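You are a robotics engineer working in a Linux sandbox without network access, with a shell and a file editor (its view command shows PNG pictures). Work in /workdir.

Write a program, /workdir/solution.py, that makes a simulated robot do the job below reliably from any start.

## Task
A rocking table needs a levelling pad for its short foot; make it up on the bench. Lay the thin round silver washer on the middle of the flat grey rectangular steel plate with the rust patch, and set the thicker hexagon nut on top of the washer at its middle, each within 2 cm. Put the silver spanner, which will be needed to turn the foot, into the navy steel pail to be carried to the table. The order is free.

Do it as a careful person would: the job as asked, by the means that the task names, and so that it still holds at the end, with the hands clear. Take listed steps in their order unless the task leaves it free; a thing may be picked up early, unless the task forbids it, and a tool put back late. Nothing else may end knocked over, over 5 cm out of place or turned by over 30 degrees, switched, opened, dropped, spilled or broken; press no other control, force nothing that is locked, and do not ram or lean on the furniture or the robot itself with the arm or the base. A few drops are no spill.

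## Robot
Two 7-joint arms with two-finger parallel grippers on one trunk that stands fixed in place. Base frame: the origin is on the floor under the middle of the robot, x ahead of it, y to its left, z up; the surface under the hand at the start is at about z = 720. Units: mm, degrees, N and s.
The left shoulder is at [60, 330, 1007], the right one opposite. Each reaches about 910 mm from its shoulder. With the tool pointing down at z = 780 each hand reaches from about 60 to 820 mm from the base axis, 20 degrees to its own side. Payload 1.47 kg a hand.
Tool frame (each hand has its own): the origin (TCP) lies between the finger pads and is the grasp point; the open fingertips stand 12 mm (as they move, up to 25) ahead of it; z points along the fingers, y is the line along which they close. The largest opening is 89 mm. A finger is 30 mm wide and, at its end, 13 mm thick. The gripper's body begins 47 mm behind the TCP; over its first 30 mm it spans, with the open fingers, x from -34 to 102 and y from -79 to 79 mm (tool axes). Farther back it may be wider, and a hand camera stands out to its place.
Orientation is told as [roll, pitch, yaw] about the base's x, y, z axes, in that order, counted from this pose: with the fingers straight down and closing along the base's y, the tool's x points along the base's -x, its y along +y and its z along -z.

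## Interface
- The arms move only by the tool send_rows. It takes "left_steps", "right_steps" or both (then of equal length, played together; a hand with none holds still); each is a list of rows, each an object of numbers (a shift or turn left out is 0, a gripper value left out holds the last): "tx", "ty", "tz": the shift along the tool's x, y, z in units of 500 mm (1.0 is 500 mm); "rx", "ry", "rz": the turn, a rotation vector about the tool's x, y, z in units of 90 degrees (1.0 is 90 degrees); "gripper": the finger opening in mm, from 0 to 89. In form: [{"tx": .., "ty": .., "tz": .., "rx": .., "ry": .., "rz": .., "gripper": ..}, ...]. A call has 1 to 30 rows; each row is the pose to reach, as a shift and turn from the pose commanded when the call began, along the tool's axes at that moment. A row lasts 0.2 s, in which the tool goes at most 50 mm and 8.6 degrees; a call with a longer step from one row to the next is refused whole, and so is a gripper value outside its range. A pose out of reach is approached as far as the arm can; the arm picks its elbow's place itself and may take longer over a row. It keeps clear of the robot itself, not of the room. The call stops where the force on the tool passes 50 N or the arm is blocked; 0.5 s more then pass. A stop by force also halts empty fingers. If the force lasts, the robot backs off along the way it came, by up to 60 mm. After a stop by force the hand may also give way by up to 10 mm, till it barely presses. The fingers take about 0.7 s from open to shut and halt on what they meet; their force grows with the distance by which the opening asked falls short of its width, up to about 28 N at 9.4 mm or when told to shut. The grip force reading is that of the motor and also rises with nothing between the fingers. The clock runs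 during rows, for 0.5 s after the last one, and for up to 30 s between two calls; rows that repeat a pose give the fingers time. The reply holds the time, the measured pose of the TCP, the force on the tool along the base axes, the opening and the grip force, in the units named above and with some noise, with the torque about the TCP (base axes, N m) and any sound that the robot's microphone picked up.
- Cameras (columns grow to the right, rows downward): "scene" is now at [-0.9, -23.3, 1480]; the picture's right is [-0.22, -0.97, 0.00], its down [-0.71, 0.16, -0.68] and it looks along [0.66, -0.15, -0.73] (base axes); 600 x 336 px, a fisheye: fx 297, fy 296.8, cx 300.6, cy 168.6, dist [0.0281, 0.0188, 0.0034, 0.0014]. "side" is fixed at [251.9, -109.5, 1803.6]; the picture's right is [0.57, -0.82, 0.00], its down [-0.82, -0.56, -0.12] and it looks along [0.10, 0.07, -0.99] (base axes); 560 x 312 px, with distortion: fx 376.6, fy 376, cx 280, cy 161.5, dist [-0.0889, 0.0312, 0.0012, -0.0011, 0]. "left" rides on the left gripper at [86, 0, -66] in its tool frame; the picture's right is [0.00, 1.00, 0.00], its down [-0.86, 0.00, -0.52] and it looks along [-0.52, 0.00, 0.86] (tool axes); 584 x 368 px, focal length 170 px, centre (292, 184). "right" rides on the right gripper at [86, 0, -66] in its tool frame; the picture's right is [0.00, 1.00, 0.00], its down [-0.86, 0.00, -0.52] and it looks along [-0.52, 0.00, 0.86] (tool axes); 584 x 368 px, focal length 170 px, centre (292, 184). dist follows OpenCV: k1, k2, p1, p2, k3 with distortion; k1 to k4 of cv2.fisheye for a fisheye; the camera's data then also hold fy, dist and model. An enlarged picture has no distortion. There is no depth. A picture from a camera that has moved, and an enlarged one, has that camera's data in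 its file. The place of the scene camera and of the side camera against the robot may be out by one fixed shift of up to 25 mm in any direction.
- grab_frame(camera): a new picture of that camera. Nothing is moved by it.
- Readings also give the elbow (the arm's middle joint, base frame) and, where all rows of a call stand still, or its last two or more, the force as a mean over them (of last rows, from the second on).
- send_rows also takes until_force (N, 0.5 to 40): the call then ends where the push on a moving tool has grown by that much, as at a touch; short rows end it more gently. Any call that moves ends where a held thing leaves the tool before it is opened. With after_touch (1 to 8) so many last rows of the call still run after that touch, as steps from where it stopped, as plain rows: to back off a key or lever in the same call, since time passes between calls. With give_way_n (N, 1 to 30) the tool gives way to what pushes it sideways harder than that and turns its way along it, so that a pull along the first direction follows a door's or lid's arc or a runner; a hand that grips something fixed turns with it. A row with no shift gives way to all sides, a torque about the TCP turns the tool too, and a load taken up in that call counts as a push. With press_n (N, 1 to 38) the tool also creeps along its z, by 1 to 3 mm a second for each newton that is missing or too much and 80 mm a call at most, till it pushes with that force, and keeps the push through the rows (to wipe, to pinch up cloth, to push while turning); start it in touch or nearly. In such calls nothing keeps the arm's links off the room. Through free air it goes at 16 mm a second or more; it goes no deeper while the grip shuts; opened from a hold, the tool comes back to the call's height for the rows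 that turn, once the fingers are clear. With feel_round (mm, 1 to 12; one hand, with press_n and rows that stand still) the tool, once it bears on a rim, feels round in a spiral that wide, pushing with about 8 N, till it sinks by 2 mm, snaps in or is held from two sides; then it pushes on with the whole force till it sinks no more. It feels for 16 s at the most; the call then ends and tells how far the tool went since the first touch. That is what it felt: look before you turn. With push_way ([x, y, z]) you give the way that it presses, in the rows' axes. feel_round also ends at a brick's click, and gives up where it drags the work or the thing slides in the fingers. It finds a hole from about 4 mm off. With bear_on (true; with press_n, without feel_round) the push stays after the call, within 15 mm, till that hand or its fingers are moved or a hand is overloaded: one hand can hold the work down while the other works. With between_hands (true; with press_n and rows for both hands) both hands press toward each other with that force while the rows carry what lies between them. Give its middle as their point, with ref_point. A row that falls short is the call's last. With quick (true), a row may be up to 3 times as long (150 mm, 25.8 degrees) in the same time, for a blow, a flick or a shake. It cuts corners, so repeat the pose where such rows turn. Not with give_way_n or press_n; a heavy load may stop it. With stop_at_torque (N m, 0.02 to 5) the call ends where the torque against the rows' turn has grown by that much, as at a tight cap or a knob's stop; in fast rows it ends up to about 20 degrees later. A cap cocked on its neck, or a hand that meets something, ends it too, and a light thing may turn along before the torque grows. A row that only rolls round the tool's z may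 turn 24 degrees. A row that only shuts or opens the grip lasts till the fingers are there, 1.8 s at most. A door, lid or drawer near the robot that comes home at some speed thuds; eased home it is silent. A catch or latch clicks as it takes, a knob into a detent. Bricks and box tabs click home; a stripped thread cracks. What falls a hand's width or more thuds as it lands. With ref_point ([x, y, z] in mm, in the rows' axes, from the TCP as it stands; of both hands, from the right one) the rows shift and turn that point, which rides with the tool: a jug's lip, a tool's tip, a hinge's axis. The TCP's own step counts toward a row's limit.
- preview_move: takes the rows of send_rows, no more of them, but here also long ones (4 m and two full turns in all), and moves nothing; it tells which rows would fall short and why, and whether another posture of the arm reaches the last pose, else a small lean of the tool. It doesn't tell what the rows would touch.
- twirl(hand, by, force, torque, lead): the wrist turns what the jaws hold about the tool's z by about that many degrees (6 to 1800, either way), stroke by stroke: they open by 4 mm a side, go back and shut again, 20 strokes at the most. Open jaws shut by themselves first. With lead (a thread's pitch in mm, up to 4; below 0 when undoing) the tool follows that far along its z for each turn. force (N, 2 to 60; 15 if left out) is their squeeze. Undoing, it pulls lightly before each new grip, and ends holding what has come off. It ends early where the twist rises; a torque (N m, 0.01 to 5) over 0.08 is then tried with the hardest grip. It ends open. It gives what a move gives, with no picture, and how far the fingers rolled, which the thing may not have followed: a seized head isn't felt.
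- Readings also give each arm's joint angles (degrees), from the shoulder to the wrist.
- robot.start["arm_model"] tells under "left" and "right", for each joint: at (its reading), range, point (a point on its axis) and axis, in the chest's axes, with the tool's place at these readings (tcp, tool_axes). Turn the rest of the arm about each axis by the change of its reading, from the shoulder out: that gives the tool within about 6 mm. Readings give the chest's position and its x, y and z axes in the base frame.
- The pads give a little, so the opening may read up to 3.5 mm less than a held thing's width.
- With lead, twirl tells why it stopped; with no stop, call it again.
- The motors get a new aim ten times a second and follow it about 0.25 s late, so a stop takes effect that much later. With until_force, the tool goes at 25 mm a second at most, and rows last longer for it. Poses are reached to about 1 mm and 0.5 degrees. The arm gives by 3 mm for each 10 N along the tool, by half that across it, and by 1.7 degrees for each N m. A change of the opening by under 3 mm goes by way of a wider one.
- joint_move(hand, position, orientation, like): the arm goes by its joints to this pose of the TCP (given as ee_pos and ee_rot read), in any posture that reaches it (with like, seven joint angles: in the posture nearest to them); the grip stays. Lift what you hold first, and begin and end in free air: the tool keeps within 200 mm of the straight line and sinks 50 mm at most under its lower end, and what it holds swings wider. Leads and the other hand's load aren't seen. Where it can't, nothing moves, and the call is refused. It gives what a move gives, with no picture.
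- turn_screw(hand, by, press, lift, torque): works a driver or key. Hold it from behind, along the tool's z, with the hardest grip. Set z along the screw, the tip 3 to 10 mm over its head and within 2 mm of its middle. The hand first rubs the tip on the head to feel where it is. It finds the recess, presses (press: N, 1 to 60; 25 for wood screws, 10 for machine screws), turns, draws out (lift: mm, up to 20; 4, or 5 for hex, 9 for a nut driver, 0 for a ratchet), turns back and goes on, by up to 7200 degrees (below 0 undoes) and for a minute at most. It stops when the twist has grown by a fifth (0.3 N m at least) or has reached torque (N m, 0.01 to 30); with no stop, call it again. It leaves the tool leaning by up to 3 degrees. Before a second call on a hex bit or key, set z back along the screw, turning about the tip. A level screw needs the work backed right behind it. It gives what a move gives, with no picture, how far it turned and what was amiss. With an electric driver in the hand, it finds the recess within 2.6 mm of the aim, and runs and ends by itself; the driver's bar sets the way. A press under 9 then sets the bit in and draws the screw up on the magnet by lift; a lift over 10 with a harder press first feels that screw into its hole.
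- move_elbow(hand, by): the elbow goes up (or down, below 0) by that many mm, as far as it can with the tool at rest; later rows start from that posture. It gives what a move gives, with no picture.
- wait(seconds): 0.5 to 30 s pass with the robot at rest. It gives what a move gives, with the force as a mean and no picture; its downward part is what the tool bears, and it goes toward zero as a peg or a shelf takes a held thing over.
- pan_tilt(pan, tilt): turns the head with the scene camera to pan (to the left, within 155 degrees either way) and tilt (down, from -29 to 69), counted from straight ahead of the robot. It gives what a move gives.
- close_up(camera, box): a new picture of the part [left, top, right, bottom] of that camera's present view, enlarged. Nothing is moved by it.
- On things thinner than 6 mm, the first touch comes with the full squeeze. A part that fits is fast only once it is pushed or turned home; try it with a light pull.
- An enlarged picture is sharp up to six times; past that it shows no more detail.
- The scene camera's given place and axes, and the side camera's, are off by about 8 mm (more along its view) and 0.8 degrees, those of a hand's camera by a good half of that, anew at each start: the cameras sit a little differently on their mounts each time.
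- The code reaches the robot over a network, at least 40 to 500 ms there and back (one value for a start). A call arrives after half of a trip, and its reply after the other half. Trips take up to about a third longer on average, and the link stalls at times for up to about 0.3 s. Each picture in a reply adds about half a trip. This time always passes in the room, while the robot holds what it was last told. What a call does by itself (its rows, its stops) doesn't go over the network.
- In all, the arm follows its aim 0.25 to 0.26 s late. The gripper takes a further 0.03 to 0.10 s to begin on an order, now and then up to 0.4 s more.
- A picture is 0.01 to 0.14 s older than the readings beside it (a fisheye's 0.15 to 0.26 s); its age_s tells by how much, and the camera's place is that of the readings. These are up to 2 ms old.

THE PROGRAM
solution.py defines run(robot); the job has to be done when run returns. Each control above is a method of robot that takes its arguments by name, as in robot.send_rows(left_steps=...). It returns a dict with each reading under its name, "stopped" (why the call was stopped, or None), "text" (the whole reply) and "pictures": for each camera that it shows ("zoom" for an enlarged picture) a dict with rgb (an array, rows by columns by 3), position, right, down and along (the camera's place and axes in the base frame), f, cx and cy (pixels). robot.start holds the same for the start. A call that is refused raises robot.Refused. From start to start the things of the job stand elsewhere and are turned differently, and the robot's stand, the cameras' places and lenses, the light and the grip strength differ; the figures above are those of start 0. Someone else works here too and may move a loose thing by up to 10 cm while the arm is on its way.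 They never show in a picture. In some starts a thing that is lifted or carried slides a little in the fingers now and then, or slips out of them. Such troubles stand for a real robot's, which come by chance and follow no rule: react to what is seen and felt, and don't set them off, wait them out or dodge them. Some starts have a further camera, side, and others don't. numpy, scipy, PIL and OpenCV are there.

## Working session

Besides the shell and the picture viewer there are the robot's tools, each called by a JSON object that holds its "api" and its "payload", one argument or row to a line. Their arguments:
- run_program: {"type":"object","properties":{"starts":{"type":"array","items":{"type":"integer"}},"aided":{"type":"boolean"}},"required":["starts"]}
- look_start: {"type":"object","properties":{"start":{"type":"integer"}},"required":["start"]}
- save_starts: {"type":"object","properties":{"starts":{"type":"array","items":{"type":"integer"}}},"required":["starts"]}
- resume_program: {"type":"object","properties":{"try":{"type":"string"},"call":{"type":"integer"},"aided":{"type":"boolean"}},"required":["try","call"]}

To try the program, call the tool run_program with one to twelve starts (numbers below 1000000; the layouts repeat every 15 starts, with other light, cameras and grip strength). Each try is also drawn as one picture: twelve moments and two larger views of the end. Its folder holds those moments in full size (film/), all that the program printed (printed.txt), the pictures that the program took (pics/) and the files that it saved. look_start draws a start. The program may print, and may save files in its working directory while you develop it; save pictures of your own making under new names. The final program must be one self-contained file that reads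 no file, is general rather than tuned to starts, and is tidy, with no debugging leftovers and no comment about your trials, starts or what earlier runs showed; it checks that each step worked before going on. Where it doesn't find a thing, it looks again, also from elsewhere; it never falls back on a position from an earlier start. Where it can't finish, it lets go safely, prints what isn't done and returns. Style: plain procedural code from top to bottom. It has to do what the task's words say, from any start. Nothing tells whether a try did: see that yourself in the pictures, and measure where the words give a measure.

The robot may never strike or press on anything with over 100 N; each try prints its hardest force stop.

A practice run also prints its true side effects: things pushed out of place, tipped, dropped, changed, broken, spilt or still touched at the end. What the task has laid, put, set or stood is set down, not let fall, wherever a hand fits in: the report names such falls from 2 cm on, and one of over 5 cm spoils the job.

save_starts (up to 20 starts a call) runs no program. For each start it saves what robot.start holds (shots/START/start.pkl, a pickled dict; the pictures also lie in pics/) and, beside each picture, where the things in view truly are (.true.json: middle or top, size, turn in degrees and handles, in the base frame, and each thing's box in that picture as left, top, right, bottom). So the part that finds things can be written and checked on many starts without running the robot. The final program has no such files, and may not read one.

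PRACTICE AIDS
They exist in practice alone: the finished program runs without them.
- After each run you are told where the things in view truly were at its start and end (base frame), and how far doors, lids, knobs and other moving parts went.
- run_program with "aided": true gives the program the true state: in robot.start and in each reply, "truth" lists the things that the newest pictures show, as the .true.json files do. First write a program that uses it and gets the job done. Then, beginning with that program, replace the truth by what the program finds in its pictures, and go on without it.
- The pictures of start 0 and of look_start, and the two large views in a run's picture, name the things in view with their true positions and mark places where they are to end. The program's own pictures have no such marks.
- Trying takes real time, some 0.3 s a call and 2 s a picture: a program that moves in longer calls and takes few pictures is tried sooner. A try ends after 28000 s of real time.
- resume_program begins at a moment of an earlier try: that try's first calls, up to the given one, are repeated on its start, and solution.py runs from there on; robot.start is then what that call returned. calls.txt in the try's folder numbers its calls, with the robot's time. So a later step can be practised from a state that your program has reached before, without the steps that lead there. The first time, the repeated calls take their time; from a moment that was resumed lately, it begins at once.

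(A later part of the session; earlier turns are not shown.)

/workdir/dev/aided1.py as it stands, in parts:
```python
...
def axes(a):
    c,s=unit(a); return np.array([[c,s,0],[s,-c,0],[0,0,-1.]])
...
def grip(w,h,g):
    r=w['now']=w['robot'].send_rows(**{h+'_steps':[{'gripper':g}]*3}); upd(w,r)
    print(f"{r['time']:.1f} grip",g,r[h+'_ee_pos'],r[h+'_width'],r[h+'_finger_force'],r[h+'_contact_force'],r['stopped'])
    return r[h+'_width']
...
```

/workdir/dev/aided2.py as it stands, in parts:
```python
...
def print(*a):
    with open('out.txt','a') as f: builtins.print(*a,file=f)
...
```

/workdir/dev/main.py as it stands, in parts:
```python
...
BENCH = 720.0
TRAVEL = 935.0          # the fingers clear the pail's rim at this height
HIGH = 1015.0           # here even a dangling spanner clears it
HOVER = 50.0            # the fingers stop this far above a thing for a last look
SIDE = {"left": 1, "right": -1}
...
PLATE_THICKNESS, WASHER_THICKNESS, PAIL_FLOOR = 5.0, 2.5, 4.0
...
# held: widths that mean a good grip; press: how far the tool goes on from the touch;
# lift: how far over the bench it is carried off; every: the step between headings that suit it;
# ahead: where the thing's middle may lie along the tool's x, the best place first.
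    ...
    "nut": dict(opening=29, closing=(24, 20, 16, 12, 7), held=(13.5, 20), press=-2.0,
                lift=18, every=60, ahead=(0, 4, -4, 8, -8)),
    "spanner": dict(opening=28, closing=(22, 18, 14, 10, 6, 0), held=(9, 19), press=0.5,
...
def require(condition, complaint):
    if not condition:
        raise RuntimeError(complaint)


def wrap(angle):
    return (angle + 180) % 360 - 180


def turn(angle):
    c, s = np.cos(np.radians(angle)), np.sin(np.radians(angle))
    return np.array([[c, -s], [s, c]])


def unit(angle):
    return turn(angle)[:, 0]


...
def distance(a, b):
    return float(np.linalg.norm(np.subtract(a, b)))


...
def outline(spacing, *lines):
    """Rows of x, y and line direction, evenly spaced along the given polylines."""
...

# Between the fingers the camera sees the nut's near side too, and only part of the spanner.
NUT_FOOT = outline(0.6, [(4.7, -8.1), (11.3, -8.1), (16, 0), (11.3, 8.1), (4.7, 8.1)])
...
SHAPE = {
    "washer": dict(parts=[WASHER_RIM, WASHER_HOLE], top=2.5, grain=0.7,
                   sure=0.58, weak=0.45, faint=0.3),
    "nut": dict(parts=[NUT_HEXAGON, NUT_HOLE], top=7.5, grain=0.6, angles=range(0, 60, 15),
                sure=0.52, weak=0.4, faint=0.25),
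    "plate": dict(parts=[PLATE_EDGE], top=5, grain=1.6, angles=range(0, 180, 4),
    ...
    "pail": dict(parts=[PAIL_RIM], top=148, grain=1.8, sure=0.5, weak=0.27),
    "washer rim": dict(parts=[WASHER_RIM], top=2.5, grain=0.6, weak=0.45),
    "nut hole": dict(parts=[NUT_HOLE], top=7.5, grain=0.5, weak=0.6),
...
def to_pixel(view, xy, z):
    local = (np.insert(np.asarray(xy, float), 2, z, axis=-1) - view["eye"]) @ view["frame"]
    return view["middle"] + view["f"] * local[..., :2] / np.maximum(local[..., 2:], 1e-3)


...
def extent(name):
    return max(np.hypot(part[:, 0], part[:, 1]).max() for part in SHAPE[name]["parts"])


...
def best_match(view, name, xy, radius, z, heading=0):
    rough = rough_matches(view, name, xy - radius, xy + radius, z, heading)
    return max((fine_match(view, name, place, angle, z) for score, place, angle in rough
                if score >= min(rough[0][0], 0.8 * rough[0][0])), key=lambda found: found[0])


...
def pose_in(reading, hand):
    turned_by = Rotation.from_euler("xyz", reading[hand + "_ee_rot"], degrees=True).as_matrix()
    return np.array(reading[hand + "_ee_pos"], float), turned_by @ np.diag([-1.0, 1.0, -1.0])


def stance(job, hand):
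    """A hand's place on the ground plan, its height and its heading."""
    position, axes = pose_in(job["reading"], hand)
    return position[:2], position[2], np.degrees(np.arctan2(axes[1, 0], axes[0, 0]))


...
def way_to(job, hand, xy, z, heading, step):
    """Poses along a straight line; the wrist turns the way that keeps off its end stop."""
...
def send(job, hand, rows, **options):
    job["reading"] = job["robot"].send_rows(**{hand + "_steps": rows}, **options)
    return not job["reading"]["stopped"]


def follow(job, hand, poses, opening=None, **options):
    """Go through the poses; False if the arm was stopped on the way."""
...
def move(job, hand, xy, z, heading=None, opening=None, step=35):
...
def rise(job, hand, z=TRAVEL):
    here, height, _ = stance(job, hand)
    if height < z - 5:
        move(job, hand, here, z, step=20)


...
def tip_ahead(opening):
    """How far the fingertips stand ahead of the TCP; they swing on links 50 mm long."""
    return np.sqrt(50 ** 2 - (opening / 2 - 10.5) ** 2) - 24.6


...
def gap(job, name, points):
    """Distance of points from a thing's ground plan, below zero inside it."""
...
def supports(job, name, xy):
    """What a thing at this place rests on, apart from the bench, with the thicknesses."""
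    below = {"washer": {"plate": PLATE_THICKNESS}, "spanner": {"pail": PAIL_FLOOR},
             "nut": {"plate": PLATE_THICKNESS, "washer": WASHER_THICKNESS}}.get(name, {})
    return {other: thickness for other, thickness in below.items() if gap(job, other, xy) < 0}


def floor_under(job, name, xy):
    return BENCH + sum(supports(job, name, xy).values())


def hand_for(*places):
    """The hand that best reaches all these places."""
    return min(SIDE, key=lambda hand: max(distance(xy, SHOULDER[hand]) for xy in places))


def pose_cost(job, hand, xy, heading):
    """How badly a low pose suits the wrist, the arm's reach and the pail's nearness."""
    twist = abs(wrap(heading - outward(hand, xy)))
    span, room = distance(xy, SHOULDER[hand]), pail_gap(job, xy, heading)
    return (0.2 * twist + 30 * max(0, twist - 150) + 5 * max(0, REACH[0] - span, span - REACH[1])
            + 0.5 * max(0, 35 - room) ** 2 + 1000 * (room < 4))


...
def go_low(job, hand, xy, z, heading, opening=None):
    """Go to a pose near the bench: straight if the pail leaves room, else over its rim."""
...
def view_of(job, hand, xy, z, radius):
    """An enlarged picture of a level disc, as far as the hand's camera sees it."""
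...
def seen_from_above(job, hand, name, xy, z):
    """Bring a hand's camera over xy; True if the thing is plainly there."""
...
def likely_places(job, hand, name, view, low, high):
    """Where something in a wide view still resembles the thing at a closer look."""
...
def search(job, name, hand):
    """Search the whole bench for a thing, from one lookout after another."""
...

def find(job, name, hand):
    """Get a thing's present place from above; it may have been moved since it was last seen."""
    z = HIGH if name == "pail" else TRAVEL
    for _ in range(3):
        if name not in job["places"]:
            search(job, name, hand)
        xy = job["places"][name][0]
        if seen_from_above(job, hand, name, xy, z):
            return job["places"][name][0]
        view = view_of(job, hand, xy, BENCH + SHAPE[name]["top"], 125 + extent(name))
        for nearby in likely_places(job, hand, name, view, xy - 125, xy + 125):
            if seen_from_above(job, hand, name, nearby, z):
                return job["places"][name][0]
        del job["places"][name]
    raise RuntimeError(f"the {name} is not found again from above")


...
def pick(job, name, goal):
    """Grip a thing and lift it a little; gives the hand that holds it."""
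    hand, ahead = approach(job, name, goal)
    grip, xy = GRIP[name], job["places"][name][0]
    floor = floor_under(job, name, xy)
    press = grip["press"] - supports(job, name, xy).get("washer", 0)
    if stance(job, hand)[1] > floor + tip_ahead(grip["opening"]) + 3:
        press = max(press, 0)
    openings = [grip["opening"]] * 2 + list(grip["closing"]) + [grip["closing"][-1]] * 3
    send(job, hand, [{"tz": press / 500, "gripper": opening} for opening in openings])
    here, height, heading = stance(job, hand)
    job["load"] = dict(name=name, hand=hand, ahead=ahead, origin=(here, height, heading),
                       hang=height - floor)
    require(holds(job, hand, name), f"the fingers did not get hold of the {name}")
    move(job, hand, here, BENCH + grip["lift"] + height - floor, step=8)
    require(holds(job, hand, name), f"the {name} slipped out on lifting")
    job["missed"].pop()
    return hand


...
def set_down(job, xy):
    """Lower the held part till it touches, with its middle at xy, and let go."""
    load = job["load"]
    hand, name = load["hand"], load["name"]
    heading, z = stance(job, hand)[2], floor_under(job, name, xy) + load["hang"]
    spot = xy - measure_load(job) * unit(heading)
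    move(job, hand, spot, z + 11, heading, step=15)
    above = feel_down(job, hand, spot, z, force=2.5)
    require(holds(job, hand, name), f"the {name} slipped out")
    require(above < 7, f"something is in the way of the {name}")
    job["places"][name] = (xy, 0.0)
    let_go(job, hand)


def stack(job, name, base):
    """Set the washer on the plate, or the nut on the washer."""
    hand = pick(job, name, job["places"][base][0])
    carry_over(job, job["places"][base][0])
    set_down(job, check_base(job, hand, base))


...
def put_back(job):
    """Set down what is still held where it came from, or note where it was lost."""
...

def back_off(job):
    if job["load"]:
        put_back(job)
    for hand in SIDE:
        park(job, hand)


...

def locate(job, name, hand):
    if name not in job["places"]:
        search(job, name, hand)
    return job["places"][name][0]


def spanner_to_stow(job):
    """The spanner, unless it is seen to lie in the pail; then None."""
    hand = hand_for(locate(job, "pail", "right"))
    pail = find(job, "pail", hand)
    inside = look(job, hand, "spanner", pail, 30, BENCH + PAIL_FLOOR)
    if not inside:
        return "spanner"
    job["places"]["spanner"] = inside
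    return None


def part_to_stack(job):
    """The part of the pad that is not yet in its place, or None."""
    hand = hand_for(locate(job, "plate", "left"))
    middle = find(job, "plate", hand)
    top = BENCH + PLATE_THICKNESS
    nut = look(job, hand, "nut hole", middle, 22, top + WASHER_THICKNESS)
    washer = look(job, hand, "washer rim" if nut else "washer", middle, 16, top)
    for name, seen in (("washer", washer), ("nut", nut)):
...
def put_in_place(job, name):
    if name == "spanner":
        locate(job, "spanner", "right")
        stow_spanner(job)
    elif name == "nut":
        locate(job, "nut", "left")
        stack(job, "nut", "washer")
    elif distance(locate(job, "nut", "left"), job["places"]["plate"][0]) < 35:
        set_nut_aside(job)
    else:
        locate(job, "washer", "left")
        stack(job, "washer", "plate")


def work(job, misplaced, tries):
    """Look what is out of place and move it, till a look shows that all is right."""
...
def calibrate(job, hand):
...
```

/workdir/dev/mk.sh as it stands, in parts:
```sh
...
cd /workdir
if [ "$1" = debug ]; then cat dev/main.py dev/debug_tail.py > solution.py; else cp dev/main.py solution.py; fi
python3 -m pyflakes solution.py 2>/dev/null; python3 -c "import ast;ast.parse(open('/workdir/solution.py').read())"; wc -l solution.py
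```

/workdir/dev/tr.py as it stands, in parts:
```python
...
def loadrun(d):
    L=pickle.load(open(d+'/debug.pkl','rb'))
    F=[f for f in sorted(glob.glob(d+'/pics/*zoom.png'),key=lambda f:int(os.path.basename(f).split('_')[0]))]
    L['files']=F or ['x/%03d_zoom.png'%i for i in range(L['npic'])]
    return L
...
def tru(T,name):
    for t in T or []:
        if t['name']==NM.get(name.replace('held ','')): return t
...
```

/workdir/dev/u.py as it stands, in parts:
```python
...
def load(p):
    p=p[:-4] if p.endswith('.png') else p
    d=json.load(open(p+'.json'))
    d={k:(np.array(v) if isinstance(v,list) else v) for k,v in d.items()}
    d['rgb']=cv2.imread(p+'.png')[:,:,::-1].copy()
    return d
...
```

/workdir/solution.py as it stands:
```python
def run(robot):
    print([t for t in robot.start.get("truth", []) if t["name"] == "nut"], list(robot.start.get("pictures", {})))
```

View /tmp/n.png

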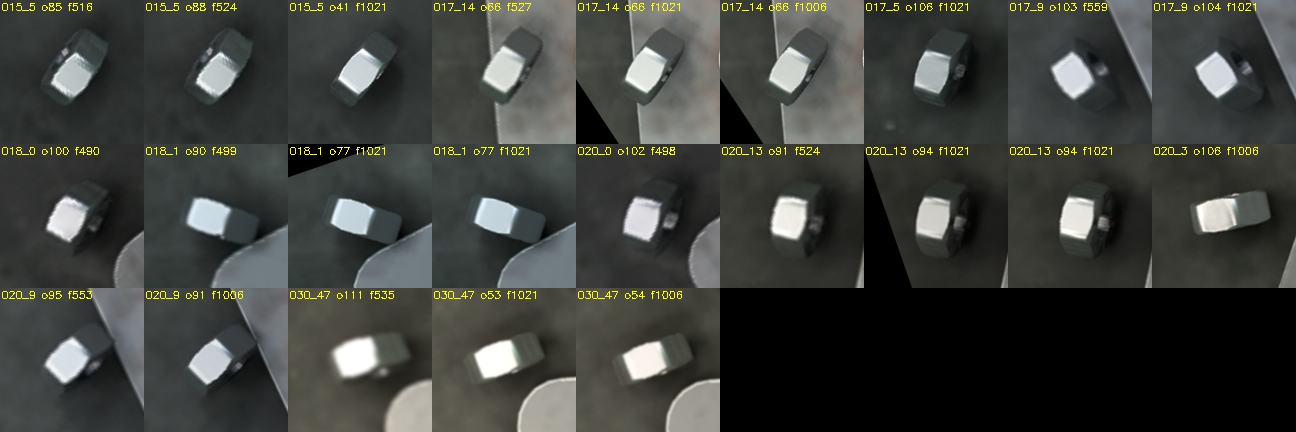

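```bash
cd /workdir && cat > dev/q16.py <<'E'
import sys,glob,pickle;sys.path.insert(0,'dev')
from tr import *
import main as S
from PIL import Image
pos=pickle.load(open('/tmp/stand.pkl','rb'))
FAC=S.outline(0.5,[(-4.4,-3),(0,-3.8),(4.4,-3),(4.4,3),(0,3.8),(-4.4,3),(-4.4,-3)])
FL=S.outline(0.5,*[[(a*5,b*3.6),(a*8.5,b*3.6)] for a in(1,-1) for b in(1,-1)])
END=S.outline(0.5,*[[(a*9,-3),(a*9,3)] for a in(1,-1)])
ENDS=FAC[abs(FAC[:,0])>4.3];SIDES=FAC[abs(FAC[:,0])<4.3]
V={'fac':[FAC],'fac+fl':[np.vstack([FAC,FL])],'fac+fl+end':[np.vstack([FAC,FL,END])],'2p':[ENDS,np.vstack([SIDES,FL])]}
neg=[]
for d in sorted(glob.glob('runs/026_*'))[:8]:
    L=loadrun(d)
    for m in L['matches']:
        if 'seen_from_above' in m['stack'] or m['stack'][1]=='likely_places':
            if m['view']['f']>600: neg.append((d[5:],m['name'],m['npic'],dict(m['view'],rgb=np.array(Image.open(L['files'][m['npic']-1]).convert('RGB'))),m['xy']))
neg=neg[::2]
for k,parts in V.items():
    S.SHAPE['s']=dict(parts=parts,top=16,grain=0.5,angles=range(0,180,15))
    R=[]
    for d,n,v,xy,fl,yaw,off,r in pos:
        sc,p,a=S.best_match(v,'s',xy+[3,-4],14,fl+16);R.append((sc,S.distance(p,xy),S.wrap(2*(a-yaw))/2))
    R=np.array(R);N=sorted([(round(float(S.best_match(v,'s',xy,14,736)[0]),2),nm) for d,nm,n,v,xy in neg])[::-1]
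    print(k,'score',np.percentile(R[:,0],[0,20,50]).round(2),'err',R[:,1].max().round(1),'angles',R[:,2].round().astype(int).tolist(),'neg',len(N),N[:4])
E
time python3 dev/q16.py
```

```text
fac score [0.55 0.67 0.71] err 1.6 angles [3, 3, 1, 1, 1, 0, 1, 0, 0, 0, 0, 0, 0, 0, -1, 0, 1, 1, 0, 0, 0, 0, 0, 1, 0, 1, 1, 1] neg 86 [(0.56, 'nut'), (0.55, 'nut'), (0.55, 'nut'), (0.54, 'washer')]
fac+fl score [0.42 0.47 0.52] err 2.1 angles [2, 1, -1, 0, 2, 2, 1, 1, 2, 1, 1, 0, 0, 1, 0, 0, 0, 0, 1, 1, 0, 1, -1, 3, 1, 3, 1, 1] neg 86 [(0.61, 'nut'), (0.52, 'spanner'), (0.46, 'spanner'), (0.44, 'nut')]
fac+fl+end score [0.36 0.37 0.4 ] err 4.3 angles [-2, -3, 2, 2, 4, 2, 2, 2, 2, 2, 1, 0, 0, 1, 0, 0, 0, 0, 1, 1, 0, 0, 0, 3, 1, 5, 1, 0] neg 86 [(0.45, 'nut'), (0.44, 'nut'), (0.44, 'nut'), (0.42, 'spanner')]
2p score [0.42 0.47 0.51] err 2.1 angles [2, 2, -1, 0, 2, 1, 1, 1, 2, 1, 1, 0, 0, 1, 0, 0, 0, 0, 1, 1, 0, 1, -1, 3, 1, 3, 1, 1] neg 86 [(0.37, 'nut'), (0.36, 'nut'), (0.34, 'nut'), (0.33, 'nut')]
real	1m4.719s
user	1m4.623s
sys	0m0.240s
```

```bash
cd /workdir && python3 - <<'E'
s=open('dev/q16.py').read()
s=s.replace("V={'fac':[FAC],'fac+fl':[np.vstack([FAC,FL])],'fac+fl+end':[np.vstack([FAC,FL,END])],'2p':[ENDS,np.vstack([SIDES,FL])]}",
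"""E2=S.outline(0.5,[(4.4,-3),(4.4,3)],[(-4.4,-3),(-4.4,3)]);S2=S.outline(0.5,[(-4.4,-3),(0,-3.8),(4.4,-3)],[(-4.4,3),(0,3.8),(4.4,3)])
E3=S.outline(0.5,[(4.6,-3),(4.6,3)],[(-4.6,-3),(-4.6,3)]);S3=S.outline(0.5,[(-4.4,-3),(0,-3.6),(4.4,-3)],[(-4.4,3),(0,3.6),(4.4,3)])
E4=S.outline(0.5,[(4.2,-2.5),(4.2,2.5)],[(-4.2,-2.5),(-4.2,2.5)]);S4=S.outline(0.5,[(-4,-3.1),(0,-3.8),(4,-3.1)],[(-4,3.1),(0,3.8),(4,3.1)])
V={'a':[E2,S2],'b':[E3,S3],'c':[E4,S4]}""").replace("R[:,2].round().astype(int).tolist()","abs(R[:,2]).max().round()")
open('dev/q16.py','w').write(s)
E
python3 dev/q16.py
```

```text
a score [0.54 0.62 0.66] err 1.2 angles 3.0 neg 86 [(0.52, 'nut'), (0.52, 'nut'), (0.52, 'nut'), (0.51, 'washer')]
b score [0.49 0.65 0.68] err 1.5 angles 2.0 neg 86 [(0.46, 'nut'), (0.46, 'nut'), (0.46, 'nut'), (0.45, 'nut')]
c score [0.49 0.63 0.65] err 1.4 angles 3.0 neg 86 [(0.68, 'nut'), (0.67, 'nut'), (0.66, 'nut'), (0.66, 'nut')]
```

```bash
cd /workdir && python3 - <<'E'
s=open('dev/main.py').read()
def rep(a,b):
    global s
    assert s.count(a)==1,a
    s=s.replace(a,b)
rep('''# Between the fingers the camera sees''','''# Of a nut that stands on its edge, the top facet shows: two ends and two bulging sides.
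FACET_ENDS = outline(0.5, *[[(x, -3), (x, 3)] for x in (-4.6, 4.6)])
FACET_SIDES = outline(0.5, *[[(-4.4, 3 * y), (0, 3.6 * y), (4.4, 3 * y)] for y in (-1, 1)])

# Between the fingers the camera sees''')
rep('''    "washer rim": dict(''','''    "standing nut": dict(parts=[FACET_ENDS, FACET_SIDES], top=16, grain=0.5,
                         angles=range(0, 180, 15), sure=0.53, weak=0.5),
    "washer rim": dict(''')
rep('''    below = {"washer": {"plate": PLATE_THICKNESS}, "spanner": {"pail": PAIL_FLOOR},
             "nut": {"plate": PLATE_THICKNESS, "washer": WASHER_THICKNESS}}.get(name, {})
''','''    pad = {"plate": PLATE_THICKNESS, "washer": WASHER_THICKNESS}
    below = {"washer": {"plate": PLATE_THICKNESS}, "spanner": {"pail": PAIL_FLOOR},
             "nut": pad, "standing nut": pad}.get(name, {})
''')
rep('''def find(job, name, hand):
    """Get a thing's present place from above; it may have been moved since it was last seen."""
    z = HIGH if name == "pail" else TRAVEL
    for _ in range(3):
        if name not in job["places"]:
            search(job, name, hand)
        xy = job["places"][name][0]
        if seen_from_above(job, hand, name, xy, z):
            return job["places"][name][0]
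        view = view_of(job, hand, xy, BENCH + SHAPE[name]["top"], 125 + extent(name))
        for nearby in likely_places(job, hand, name, view, xy - 125, xy + 125):
            if seen_from_above(job, hand, name, nearby, z):
                return job["places"][name][0]
        del job["places"][name]
''','''def locate(job, name, hand):
    """Where a thing was last seen, after a search if it has not been."""
    if name not in job["places"]:
        search(job, name, hand)
    return job["places"][name][0]


def seen_near(job, hand, name, xy):
    """True if a thing is seen from above at xy or a little way from it."""
    z = HIGH if name == "pail" else TRAVEL
    if seen_from_above(job, hand, name, xy, z):
        return True
    view = view_of(job, hand, xy, BENCH + SHAPE[name]["top"], 125 + extent(name))
    return any(seen_from_above(job, hand, name, nearby, z)
               for nearby in likely_places(job, hand, name, view, xy - 125, xy + 125))


def find(job, name, hand):
    """Get a thing's present place from above; it may have been moved since it was last seen."""
    for _ in range(3):
        if seen_near(job, hand, name, locate(job, name, hand)):
            return job["places"][name][0]
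        del job["places"][name]
''')
rep('''def locate(job, name, hand):
    if name not in job["places"]:
        search(job, name, hand)
    return job["places"][name][0]


''','')
rep('''def back_off(job):
''','''def tip_over(job, hand, xy, angle):
    """Push the top of a standing nut with the shut fingers, so that it falls on its face."""
    way = max(unit(angle + 90), unit(angle - 90), key=lambda way: gap(job, "plate", xy + 12 * way))
    start, z = xy - 27 * way, floor_under(job, "nut", xy) + 11 + tip_ahead(4)
    heading = min(angle + np.arange(0, 360, 90), key=lambda way: pose_cost(job, hand, start, way))
    go_low(job, hand, start, z + HOVER, heading, 4)
    free = follow(job, hand, way_to(job, hand, start, z, heading, 8), until_force=3)
    require(free, "the fingers met something beside the nut")
    move(job, hand, xy - 5 * way, z, step=8)
    job["places"]["nut"] = (xy + 12 * way, angle)


def lay_nut_flat(job):
    """See that the nut lies flat; a fall may have left it standing on its edge."""
    for _ in range(3):
        xy = locate(job, "nut", "left")
        hand = hand_for(xy, job["places"]["plate"][0])
        if seen_near(job, hand, "nut", xy) or not seen_near(job, hand, "standing nut", xy):
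            return
        tip_over(job, hand, *job["places"].pop("standing nut"))


def back_off(job):
''')
rep('''        locate(job, "nut", "left")
        stack(job, "nut", "washer")
''','''        lay_nut_flat(job)
        stack(job, "nut", "washer")
''')
open('dev/main.py','w').write(s)
E
cat > dev/scen_stand.py <<'E'


_carry, _tip = carry_over, tip_over
_n = {"drops": 0, "tips": 0}
def _nut(job, hand="left"):
    T = job["robot"].close_up(camera=hand, box=[0, 0, 584, 368]).get("truth") or []
    return [(t["centre"], t["yaw"], t["tilt"]) for t in T if t["name"] == "nut"]
def tip_over(job, hand, xy, angle):
    before = _nut(job, hand); _n["tips"] += 1
    _tip(job, hand, xy, angle)
    rise(job, hand)
    print("TIP", round(job["reading"]["time"]), _n.get("last"), xy.round(), round(angle), before, "->", _nut(job, hand))
def carry_over(job, xy):
    load = job["load"]; name, hand = load["name"], load["hand"]
    if name == "nut" and _n["drops"] < 14 and _n["tips"] < 2 and gap(job, "plate", xy) < 0:
        _n["drops"] += 1
        rng = np.random.default_rng(int(job["reading"]["time"] * 1000 + job["reading"]["left_ee_pos"][0] * 100))
        here, z, h = stance(job, hand)
        way = unit(rng.uniform(-50, 10))
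        want = rng.uniform(0, 7)
        pts = np.array([xy - way * d for d in np.arange(0, 100, 0.5)])
        p = pts[np.argmin(np.abs(gap(job, "plate", pts) - want))] - load["ahead"] * unit(h)
        up = rng.uniform(0, 10)
        go_low(job, hand, p, z + up, h)
        send(job, hand, [{"gripper": 32}] * 3)
        _n["last"] = (round(want, 1), round(up))
        raise RuntimeError("drop")
    _carry(job, xy)
_clear = get_clear
def get_clear(job, reason=None):
    if str(reason) == "drop": put_back(job)
    else: _clear(job, reason)
def run(robot):
    job = dict(robot=robot, reading=robot.start, places={}, load=None, missed=[], mounts={hand: np.zeros(6) for hand in SIDE})
    calibrate(job, "left"); calibrate(job, "right")
    locate(job, "pail", "right")
    print("stacked", work(job, part_to_stack, 22), _n)
    seen_from_above(job, "left", "plate", job["places"]["plate"][0], TRAVEL); print(_nut(job))
    get_clear(job)
E
cat dev/main.py dev/scen_stand.py dev/debug_tail.py > solution.py; python3 -c "import ast;ast.parse(open('solution.py').read())"
```

```text
(no output)
```

{"api": "run_program", "payload": {
  "starts": [0,1,3,5,9,13],
  "aided": true
}}

```text
start 0: the program ran to its end; ended at 300 s after 235 calls; force stops 0; side effects: none; picture: runs/032_start0/film.png
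truly, at the start (base frame, mm): washer middle [351.0, 204.0, 721.0], turned 10.0 degrees; steel hanger plate middle [388.0, 15.0, 722.0], turned -35.0 degrees; nut middle [278.0, 15.0, 724.0], turned 176.0 degrees; spanner middle [302.0, -127.0, 724.0], turned 8.0 degrees; navy steel pail middle [620.0, -181.0, 795.0], turned -7.0 degrees
truly, at the end (base frame, mm): washer middle [388.0, 15.0, 726.0], turned 10.0 degrees; steel hanger plate middle [388.0, 15.0, 722.0], turned -35.0 degrees; nut middle [388.0, 15.0, 732.0], turned -104.0 degrees; spanner middle [302.0, -127.0, 724.0], turned 8.0 degrees; navy steel pail middle [620.0, -181.0, 795.0], turned -7.0 degrees
TIP 152 (0.2, 8) [297.  28.] 125 [([297.0, 28.0, 728.0], -55.0, 90)] -> [([290.0, 23.0, 724.0], 5.0, 180)]
TIP 251 (5.6, 7) [277. -70.] 75 [([277.0, -71.0, 728.0], -104.0, 90)] -> [([263.0, -67.0, 728.0], -105.0, 90)]
TIP 266 (5.6, 7) [263. -67.] 75 [([263.0, -67.0, 728.0], -105.0, 90)] -> [([254.0, -65.0, 724.0], -105.0, 0)]
The washer is 0 mm off the plate's middle, the nut 0 mm off the washer's.
stacked True {'drops': 4, 'tips': 3, 'last': (5.6, 7)}
[([388.0, 15.0, 732.0], -104.0, 0)]

start 1: the program ran to its end; ended at 736 s after 543 calls; force stops 0; side effects: none; picture: runs/032_start1/film.png
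truly, at the start (base frame, mm): washer middle [399.0, 180.0, 721.0], turned -7.0 degrees; steel hanger plate middle [475.0, 127.0, 722.0], turned -118.0 degrees; nut middle [339.0, -17.0, 724.0], turned 22.0 degrees; spanner middle [385.0, -204.0, 724.0], turned -79.0 degrees; navy steel pail middle [659.0, -185.0, 795.0], turned -72.0 degrees
truly, at the end (base frame, mm): washer middle [475.0, 127.0, 726.0], turned -7.0 degrees; steel hanger plate middle [475.0, 127.0, 722.0], turned -118.0 degrees; nut middle [432.0, 127.0, 728.0], turned 6.0 degrees; spanner middle [385.0, -204.0, 724.0], turned -79.0 degrees; navy steel pail middle [659.0, -185.0, 795.0], turned -72.0 degrees
At 723 s: the nut is nowhere to be seen.
stacked False {'drops': 5, 'tips': 0, 'last': (1.4, 6)}
[([432.0, 127.0, 728.0], 6.0, 33)]

start 3: the program ran to its end; ended at 595 s after 388 calls; force stops 0; side effects: clamp nut tipped; picture: runs/032_start3/film.png
truly, at the start (base frame, mm): washer middle [370.0, 352.0, 721.0], turned -54.0 degrees; steel hanger plate middle [437.0, 166.0, 722.0], turned -70.0 degrees; nut middle [322.0, 180.0, 724.0], turned -14.0 degrees; spanner middle [268.0, -28.0, 724.0], turned 137.0 degrees; navy steel pail middle [467.0, -165.0, 795.0], turned 2.0 degrees; chrome heat shield middle [625.0, 285.0, 728.0], turned -76.0 degrees
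truly, at the end (base frame, mm): washer middle [437.0, 166.0, 726.0], turned -53.0 degrees; steel hanger plate middle [437.0, 166.0, 722.0], turned -70.0 degrees; nut middle [370.0, 169.0, 728.0], turned 39.0 degrees; spanner middle [268.0, -28.0, 724.0], turned 137.0 degrees; navy steel pail middle [467.0, -165.0, 795.0], turned 2.0 degrees; chrome heat shield middle [625.0, 285.0, 728.0], turned -76.0 degrees
TIP 188 (6.3, 3) [396. 136.] 43 [([396.0, 137.0, 728.0], 44.0, 90)] -> [([387.0, 148.0, 728.0], 43.0, 90)]
TIP 206 (6.3, 3) [386. 147.] 42 [([387.0, 148.0, 728.0], 43.0, 90)] -> [([378.0, 159.0, 728.0], 39.0, 90)]
TIP 223 (6.3, 3) [377. 158.] 39 [([378.0, 159.0, 728.0], 39.0, 90)] -> [([370.0, 169.0, 728.0], 39.0, 90)]
At 583 s: the nut is nowhere to be seen.
stacked False {'drops': 1, 'tips': 3, 'last': (6.3, 3)}
[([370.0, 169.0, 728.0], 39.0, 90)]

start 5: the program ran to its end; ended at 312 s after 220 calls; force stops 0; side effects: clamp nut tipped; picture: runs/032_start5/film.png
truly, at the start (base frame, mm): washer middle [412.0, 233.0, 721.0], turned 16.0 degrees; steel hanger plate middle [466.0, 84.0, 722.0], turned -19.0 degrees; nut middle [306.0, 116.0, 724.0], turned -172.0 degrees; spanner middle [355.0, -145.0, 724.0], turned -56.0 degrees; navy steel pail middle [602.0, -156.0, 795.0], turned -20.0 degrees
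truly, at the end (base frame, mm): washer middle [468.0, 83.0, 726.0], turned 16.0 degrees; steel hanger plate middle [466.0, 84.0, 722.0], turned -19.0 degrees; nut middle [470.0, 80.0, 732.0], turned 31.0 degrees; spanner middle [355.0, -145.0, 724.0], turned -56.0 degrees; navy steel pail middle [602.0, -156.0, 795.0], turned -20.0 degrees
TIP 259 (4.6, 2) [393.  96.] 92 [([393.0, 96.0, 728.0], 92.0, 90)] -> [([379.0, 96.0, 728.0], 92.0, 90)]
TIP 276 (4.6, 2) [379.  95.] 91 [([379.0, 96.0, 728.0], 92.0, 90)] -> [([364.0, 96.0, 724.0], 30.0, 180)]
The washer is 2 mm off the plate's middle, the nut 3 mm off the washer's.
stacked True {'drops': 4, 'tips': 2, 'last': (4.6, 2)}
[([470.0, 80.0, 732.0], 31.0, 180)]

start 9: the program ran to its end; ended at 767 s after 642 calls; force stops 0; side effects: clamp nut tipped; picture: runs/032_start9/film.png
truly, at the start (base frame, mm): washer middle [376.0, 130.0, 721.0], turned -64.0 degrees; steel hanger plate middle [530.0, 105.0, 722.0], turned -115.0 degrees; nut middle [345.0, 59.0, 724.0], turned 111.0 degrees; spanner middle [418.0, -26.0, 724.0], turned 169.0 degrees; navy steel pail middle [694.0, -97.0, 795.0], turned -91.0 degrees; chrome heat shield middle [675.0, 235.0, 728.0], turned -76.0 degrees
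truly, at the end (base frame, mm): washer middle [531.0, 104.0, 726.0], turned -64.0 degrees; steel hanger plate middle [530.0, 105.0, 722.0], turned -115.0 degrees; nut middle [500.0, 130.0, 728.0], turned 154.0 degrees; spanner middle [418.0, -26.0, 724.0], turned 169.0 degrees; navy steel pail middle [694.0, -97.0, 795.0], turned -91.0 degrees
TIP 177 (5.0, 7) [474. 158.] 80 [([474.0, 158.0, 728.0], -99.0, 90)] -> [([456.0, 162.0, 724.0], -160.0, 0)]
At 755 s: the nut is nowhere to be seen.
stacked False {'drops': 11, 'tips': 1, 'last': (1.5, 2)}
[([500.0, 130.0, 728.0], 154.0, 151)]

start 13: the program ran to its end; ended at 682 s after 493 calls; force stops 0; side effects: none; picture: runs/032_start13/film.png
truly, at the start (base frame, mm): washer middle [326.0, 254.0, 721.0], turned -126.0 degrees; steel hanger plate middle [415.0, 203.0, 722.0], turned 101.0 degrees; nut middle [263.0, 72.0, 724.0], turned 10.0 degrees; spanner middle [325.0, -40.0, 724.0], turned 108.0 degrees; navy steel pail middle [623.0, -205.0, 795.0], turned -7.0 degrees
truly, at the end (base frame, mm): washer middle [415.0, 203.0, 726.0], turned -126.0 degrees; steel hanger plate middle [415.0, 202.0, 722.0], turned 102.0 degrees; nut middle [416.0, 204.0, 732.0], turned 173.0 degrees; spanner middle [325.0, -40.0, 724.0], turned 108.0 degrees; navy steel pail middle [623.0, -205.0, 795.0], turned -7.0 degrees; chrome heat shield middle [625.0, 235.0, 728.0], turned -76.0 degrees
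At 123 s: the washer slipped out.
TIP 368 (6.4, 7) [366. 215.] 115 [([365.0, 215.0, 728.0], -66.0, 90)] -> [([351.0, 208.0, 724.0], -125.0, 0)]
At 580 s: the nut slipped out on lifting.
The washer is 0 mm off the plate's middle, the nut 2 mm off the washer's.
stacked True {'drops': 14, 'tips': 1, 'last': (4.7, 3)}
[([416.0, 204.0, 732.0], 173.0, 0)]
```

```bash
cd /workdir && cat > dev/q17.py <<'E'
import sys,glob;sys.path.insert(0,'dev')
from tr import *
import main as S
out={'nut':[],'washer':[]}
for d in sorted(sum([glob.glob(a) for a in sys.argv[1:]],[])):
    L=loadrun(d);C=L['calls'];first={}
    for m in L['matches']:
        if not m['name'].startswith('held') or 'spanner' in m['name']: continue
        n=m['name'][5:];t=tru(m['truth'],n)
        if not t: continue
        c=[c for c in C[:m['ncall']] if c['call']=='send_rows'][-1];h='left' if 'left_steps' in c['opts'] else 'right'
        xy,z,hd=S.stance(dict(reading=c),h);rel=(np.array(t['centre'][:2])-xy)@S.turn(hd)
        if 'reach_round' in m['stack']: first[n]=rel
        elif n in first and 'tilt' in t:
            out[n].append((round(t['foot_top_z'][0]-720),round(rel[0]-first[n][0]),t['tilt'],round(z-t['centre'][2],1)))
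for n in out: print(n,sorted(out[n]))
E
python3 dev/q17.py 'runs/026_*' 'runs/030_*' 'runs/032_*' 'runs/020_*' 'runs/016_*' 'runs/014_*' | fold -w 220; grep -h "slid" runs/*/printed.txt | sort | uniq -c | head
```

```text
nut [(15, 0, 23, np.float64(24.1)), (16, 0, 3, np.float64(24.1)), (16, 1, 0, np.float64(23.0)), (17, 0, 0, np.float64(22.6)), (17, 0, 0, np.float64(23.0)), (17, 0, 0, np.float64(23.1)), (17, 0, 0, np.float64(23.4)), (17,
 0, 1, np.float64(23.3)), (17, 1, 0, np.float64(22.5)), (17, 1, 0, np.float64(23.2)), (17, 1, 1, np.float64(23.0)), (18, -1, 0, np.float64(22.1)), (18, -1, 0, np.float64(22.8)), (18, -1, 0, np.float64(23.1)), (18, -1, 0,
 np.float64(23.7)), (18, -1, 1, np.float64(23.3)), (18, 0, 0, np.float64(22.5)), (18, 0, 0, np.float64(23.0)), (18, 0, 0, np.float64(23.1)), (18, 0, 0, np.float64(23.5)), (18, 0, 1, np.float64(22.7)), (18, 0, 1, np.float
64(22.9)), (18, 0, 1, np.float64(23.4)), (18, 0, 179, np.float64(23.8)), (18, 1, 0, np.float64(23.4)), (18, 1, 1, np.float64(21.3)), (18, 1, 1, np.float64(22.2)), (18, 2, 0, np.float64(22.5)), (19, 0, 0, np.float64(21.7)
), (19, 0, 0, np.float64(22.9)), (19, 1, 0, np.float64(23.1)), (20, 0, 180, np.float64(20.8)), (21, 0, 0, np.float64(20.5)), (27, -1, 1, np.float64(23.5)), (27, 0, 1, np.float64(23.2)), (28, -1, 0, np.float64(22.4)), (28
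, -1, 0, np.float64(22.9)), (28, -1, 0, np.float64(23.4)), (29, 1, 0, np.float64(22.8)), (51, 0, 0, np.float64(21.8)), (51, 1, 0, np.float64(22.6)), (51, 1, 0, np.float64(23.0)), (51, 1, 1, np.float64(22.9)), (52, -1, 0,
 np.float64(23.6)), (52, -1, 0, np.float64(23.7)), (52, 0, 0, np.float64(21.7)), (52, 0, 0, np.float64(23.0)), (52, 0, 0, np.float64(23.5)), (53, 0, 0, np.float64(20.7)), (53, 0, 0, np.float64(23.4)), (57, -1, 0, np.floa
t64(19.2))]
washer [(22, 0, 0, np.float64(24.0)), (23, 0, 0, np.float64(24.6)), (24, -1, 0, np.float64(23.6)), (24, -1, 0, np.float64(23.7)), (24, 0, 0, np.float64(23.5)), (24, 0, 0, np.float64(24.5)), (26, 0, 13, np.float64(21.3)),
 (26, 0, 20, np.float64(24.6)), (27, -1, 0, np.float64(23.4)), (27, -1, 0, np.float64(23.6)), (27, -1, 0, np.float64(23.8)), (27, -1, 0, np.float64(24.2)), (27, -1, 1, np.float64(23.4)), (27, -1, 14, np.float64(21.4)), (
27, 0, 0, np.float64(23.7)), (27, 0, 180, np.float64(23.5)), (28, -1, 0, np.float64(23.2)), (28, -1, 0, np.float64(23.8)), (28, -1, 0, np.float64(23.9)), (28, -1, 0, np.float64(24.1)), (28, -1, 0, np.float64(24.2)), (28,
 0, 0, np.float64(23.5)), (28, 0, 0, np.float64(23.6)), (28, 0, 0, np.float64(23.7)), (28, 0, 0, np.float64(23.9)), (28, 0, 0, np.float64(24.1)), (28, 0, 0, np.float64(24.1)), (28, 0, 0, np.float64(24.2)), (28, 0, 0, np.
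float64(24.2)), (28, 0, 0, np.float64(24.5)), (28, 0, 0, np.float64(24.6)), (28, 0, 19, np.float64(19.6)), (29, -2, 0, np.float64(23.9)), (29, -1, 0, np.float64(22.9)), (29, -1, 0, np.float64(23.2)), (29, -1, 0, np.float
64(23.3)), (29, -1, 0, np.float64(23.4)), (29, -1, 0, np.float64(23.5)), (29, -1, 1, np.float64(23.6)), (29, -1, 1, np.float64(23.6)), (29, 0, 0, np.float64(23.4)), (29, 0, 0, np.float64(23.6)), (29, 0, 0, np.float64(23.
8)), (29, 0, 0, np.float64(24.0)), (30, -1, 0, np.float64(24.0)), (30, -1, 0, np.float64(24.1)), (30, 1, 0, np.float64(23.7)), (49, -2, 0, np.float64(23.5)), (49, -1, 0, np.float64(23.5)), (49, 0, 0, np.float64(23.2)), (
49, 0, 0, np.float64(24.3)), (50, -1, 0, np.float64(23.5)), (50, -1, 0, np.float64(23.9)), (50, 0, 0, np.float64(24.4)), (51, -1, 0, np.float64(23.4)), (51, -1, 0, np.float64(23.8)), (51, -1, 0, np.float64(24.1)), (51, 0
, 0, np.float64(24.0)), (52, -1, 0, np.float64(24.0))]
      1 At 128 s: the spanner has slid too far for the hand to fit into the pail
      1 At 135 s: the spanner has slid too far for the hand to fit into the pail
      1 At 178 s: the spanner has slid too far for the hand to fit into the pail
      1 At 191 s: the spanner has slid too far for the hand to fit into the pail
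      1 At 232 s: the spanner has slid too far for the hand to fit into the pail
      1 At 283 s: the spanner has slid too far for the hand to fit into the pail
      1 At 355 s: the spanner has slid too far for the hand to fit into the pail
      1 At 579 s: the spanner has slid too far for the hand to fit into the pail
      1 At 72 s: the spanner has slid too far for the hand to fit into the pail
      1 At 82 s: the spanner has slid too far for the hand to fit into the pail
```

```bash
cd /workdir && cat > dev/q18.py <<'E'
import sys,glob,pickle;sys.path.insert(0,'dev')
from tr import *
import main as S
from PIL import Image
import cv2
pos=[];ims=[]
for d in sorted(sum([glob.glob(a) for a in sys.argv[1:]],[])):
    L=loadrun(d);G={}
    for m in L['matches']:
        t=tru(m['truth'],'nut')
        if not t or m['name']!='nut' or not 12<min(t['tilt'],180-t['tilt'])<70: continue
        xy=np.array(t['centre'][:2])
        if np.abs(xy-m['xy']).max()>14: continue
        st=[s for s in m['stack'] if s not in('look','track')][0]
        k=(tuple(xy),t['tilt'])
        v=dict(m['view'],rgb=np.array(Image.open(L['files'][m['npic']-1]).convert('RGB')))
        if k not in G:
            g=np.dstack(np.meshgrid(np.arange(-18,18,0.3),np.arange(-18,18,0.3)))
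            im=cv2.remap(v['rgb'],(S.to_pixel(v,xy+g,731)-0.5).astype(np.float32),None,cv2.INTER_LINEAR)
            cv2.putText(im,f"{d[5:8]}_{d[14:]} t{t['tilt']} {m['result'][0]:.2f}",(1,10),0,0.35,(255,255,0));ims.append(im)
        G.setdefault(k,[]).append(f"{st[0]}{m['result'][0]:.2f}/{S.distance(m['result'][1],xy):.0f}")
        pos.append((d,st,v,xy,t['tilt'],m['result'][0]))
    for k in G: print(d[5:],k[1],' '.join(G[k][:7]))
pickle.dump(pos,open('/tmp/lean.pkl','wb'))
while len(ims)%10: ims.append(ims[0]*0)
Image.fromarray(np.vstack([np.hstack(ims[i:i+10]) for i in range(0,len(ims),10)])).save('/tmp/n.png')
E
python3 dev/q18.py 'runs/015_*' 'runs/017_*' 'runs/018_*' 'runs/020_*' 'runs/032_*'
```

```text
015_start9 25 s0.59/2 l0.59/2 s0.63/2 r0.35/5 s0.61/2 r0.35/5 s0.62/2
015_start9 19 s0.77/2 r0.46/3
018_start11 22 l0.61/2 s0.80/1 r0.36/4
018_start11 25 l0.46/2 s0.75/1 r0.33/4
018_start14 28 l0.42/3 s0.60/2 r0.29/5
018_start2 22 l0.55/2 s0.72/2 r0.45/2
018_start7 28 l0.45/3 s0.58/3 r0.29/5
020_start5 26 l0.51/2 s0.61/2 r0.34/4
020_start6 30 l0.47/2 s0.74/1 r0.49/1
020_start8 27 l0.42/3 s0.57/3 r0.30/5
032_start0 24 s0.66/2 s0.65/2 r0.39/5
032_start1 22 s0.67/2 s0.71/2 r0.37/4
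032_start1 21 s0.70/3 s0.73/2 r0.39/5
032_start1 23 s0.66/3 s0.68/3 r0.37/5
032_start1 28 s0.54/2 s0.54/2 r0.28/2
032_start1 33 s0.50/2 l0.49/2 s0.50/2 s0.49/2 l0.48/2 s0.49/3 l0.33/5
032_start13 27 s0.54/2 s0.57/1 r0.33/1
032_start13 23 s0.67/1 s0.69/1 r0.35/2
032_start13 31 s0.53/1 s0.53/1 r0.23/1 s0.55/1 r0.24/4 s0.53/2 r0.26/2
032_start13 26 s0.59/1 s0.60/1 r0.29/4
032_start5 23 s0.67/2 s0.71/1 r0.35/4
032_start9 28 s0.52/2 s0.52/2 l0.53/2 s0.53/2 r0.29/5
032_start9 151 s0.46/3 l0.45/3 s0.47/3 s0.45/3 l0.46/3 s0.46/3 l0.45/1
```

View /tmp/n.png

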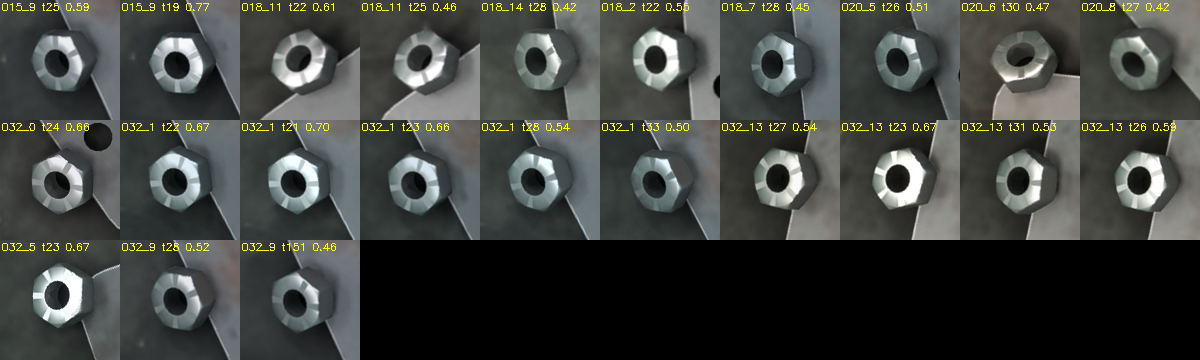

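```bash
cd /workdir && python3 - <<'E'
import sys,glob;sys.path.insert(0,'dev')
from tr import *
N=[]
for d in glob.glob('runs/0[123]*'):
    if not os.path.exists(d+'/debug.pkl') or d<'runs/013': continue
    L=loadrun(d);last=None
    for m in L['matches']:
        t=tru(m['truth'],'nut');last=t or last
        if m['name']=='nut' and (last is None or np.linalg.norm(np.array(last['centre'][:2])-m['result'][1])>15):
            N.append((round(float(m['result'][0]),2),[s for s in m['stack'] if s not in('look','track')][0][:4],m['result'][1].round().tolist(),d[5:]))
print(len(N),sorted(N)[::-1][:10])
E
cp dev/main.py dev/main_topple.py; python3 - <<'E'
s=open('/workdir/dev/main.py').read()
def rep(a,b):
    global s
    assert s.count(a)==1,a
    s=s.replace(a,b)
def cut(a,b):
    global s
    i=s.index(a);j=s.index(b,i);s=s[:i]+s[j:]
cut('# Of a nut that stands','# Between the fingers the camera')
cut('    "standing nut": dict(','    "washer rim": dict(')
cut('def tip_over(','def back_off(')
rep('''    pad = {"plate": PLATE_THICKNESS, "washer": WASHER_THICKNESS}
    below = {"washer": {"plate": PLATE_THICKNESS}, "spanner": {"pail": PAIL_FLOOR},
             "nut": pad, "standing nut": pad}.get(name, {})
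''','''    below = {"washer": {"plate": PLATE_THICKNESS}, "spanner": {"pail": PAIL_FLOOR},
             "nut": {"plate": PLATE_THICKNESS, "washer": WASHER_THICKNESS}}.get(name, {})
''')
rep('''        lay_nut_flat(job)
''','''        locate(job, "nut", "left")
''')
rep('lift=18, every=60','lift=9, every=60')
rep('sure=0.52, weak=0.4, faint=0.25','sure=0.44, weak=0.4, faint=0.22')
rep('''    move(job, hand, here, BENCH + grip["lift"] + height - floor, step=8)
''','''    move(job, hand, here, height + grip["lift"], step=8)
''')
rep('# lift: how far over the bench it is carried off;','# lift: how far it is raised to be carried off;')
rep('''    move(job, hand, spot, z + 11, heading, step=15)
''','''    move(job, hand, spot, z + 7, heading, step=15)
''')
open('/workdir/dev/main.py','w').write(s)
E
cat > dev/scen_stand.py <<'E'


_carry = carry_over
_n = {"drops": 0}; _log = []
def _nut(job, hand="left"):
    T = job["robot"].close_up(camera=hand, box=[0, 0, 584, 368]).get("truth") or []
    return [(t["centre"][2], t["tilt"]) for t in T if t["name"] == "nut"]
def carry_over(job, xy):
    load = job["load"]; name, hand = load["name"], load["hand"]
    if name == "nut" and _n["drops"] < 12 and gap(job, "plate", xy) < 0:
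        _n["drops"] += 1
        rng = np.random.default_rng(int(job["reading"]["time"] * 1000 + job["reading"]["left_ee_pos"][0] * 100))
        here, z, h = stance(job, hand)
        z = BENCH + 9 + load["hang"]
        way = unit(rng.uniform(-50, 30))
        want = rng.uniform(0, 7)
        pts = np.array([xy - way * d for d in np.arange(0, 100, 0.5)])
        p = pts[np.argmin(np.abs(gap(job, "plate", pts) - want))] - load["ahead"] * unit(h)
        if _n["drops"] % 2:
            go_low(job, hand, p, z, h)
            send(job, hand, [{"gripper": 32}] * 3)
        else:
            go_low(job, hand, p - 25 * way, z, h)
            w = job["reading"][hand + "_width"]; position, axes = pose_in(job["reading"], hand); rows = []
            for i, g in enumerate([None, w + 12, w + 12]):
                sh = axes.T @ np.r_[way * 18 * (i + 1), 0] / 500
                rows.append(dict(tx=float(sh[0]), ty=float(sh[1]), tz=float(sh[2]), **({"gripper": g} if g else {})))
            send(job, hand, rows)
        rise(job, hand, 860)
        _log.append(f"{'sm'[1 - _n['drops'] % 2]}{want:.0f}:{(_nut(job) or [(0, '?')])[0][1]}")
        raise RuntimeError("drop")
    _carry(job, xy)
_clear = get_clear
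def get_clear(job, reason=None):
    if str(reason) == "drop": put_back(job)
    else: _clear(job, reason)
def run(robot):
    job = dict(robot=robot, reading=robot.start, places={}, load=None, missed=[], mounts={hand: np.zeros(6) for hand in SIDE})
    calibrate(job, "left"); calibrate(job, "right")
    locate(job, "pail", "right")
    print("stacked", work(job, part_to_stack, 22), " ".join(_log))
    get_clear(job)
E
cat dev/main.py dev/scen_stand.py dev/debug_tail.py > solution.py; python3 -c "import ast;ast.parse(open('solution.py').read())"
```

```text
2092 [(0.46, 'like', [349.0, -113.0], '020_start13'), (0.45, 'like', [651.0, -168.0], '032_start1'), (0.45, 'like', [397.0, -235.0], '017_start4'), (0.45, 'like', [273.0, -274.0], '015_start12'), (0.45, 'like', [272.0, -274.0], '015_start12'), (0.44, 'like', [651.0, -169.0], '032_start1'), (0.44, 'like', [651.0, -169.0], '032_start1'), (0.44, 'like', [273.0, -274.0], '015_start12'), (0.43, 'like', [651.0, -168.0], '018_start1'), (0.43, 'like', [396.0, -236.0], '015_start4')]
```

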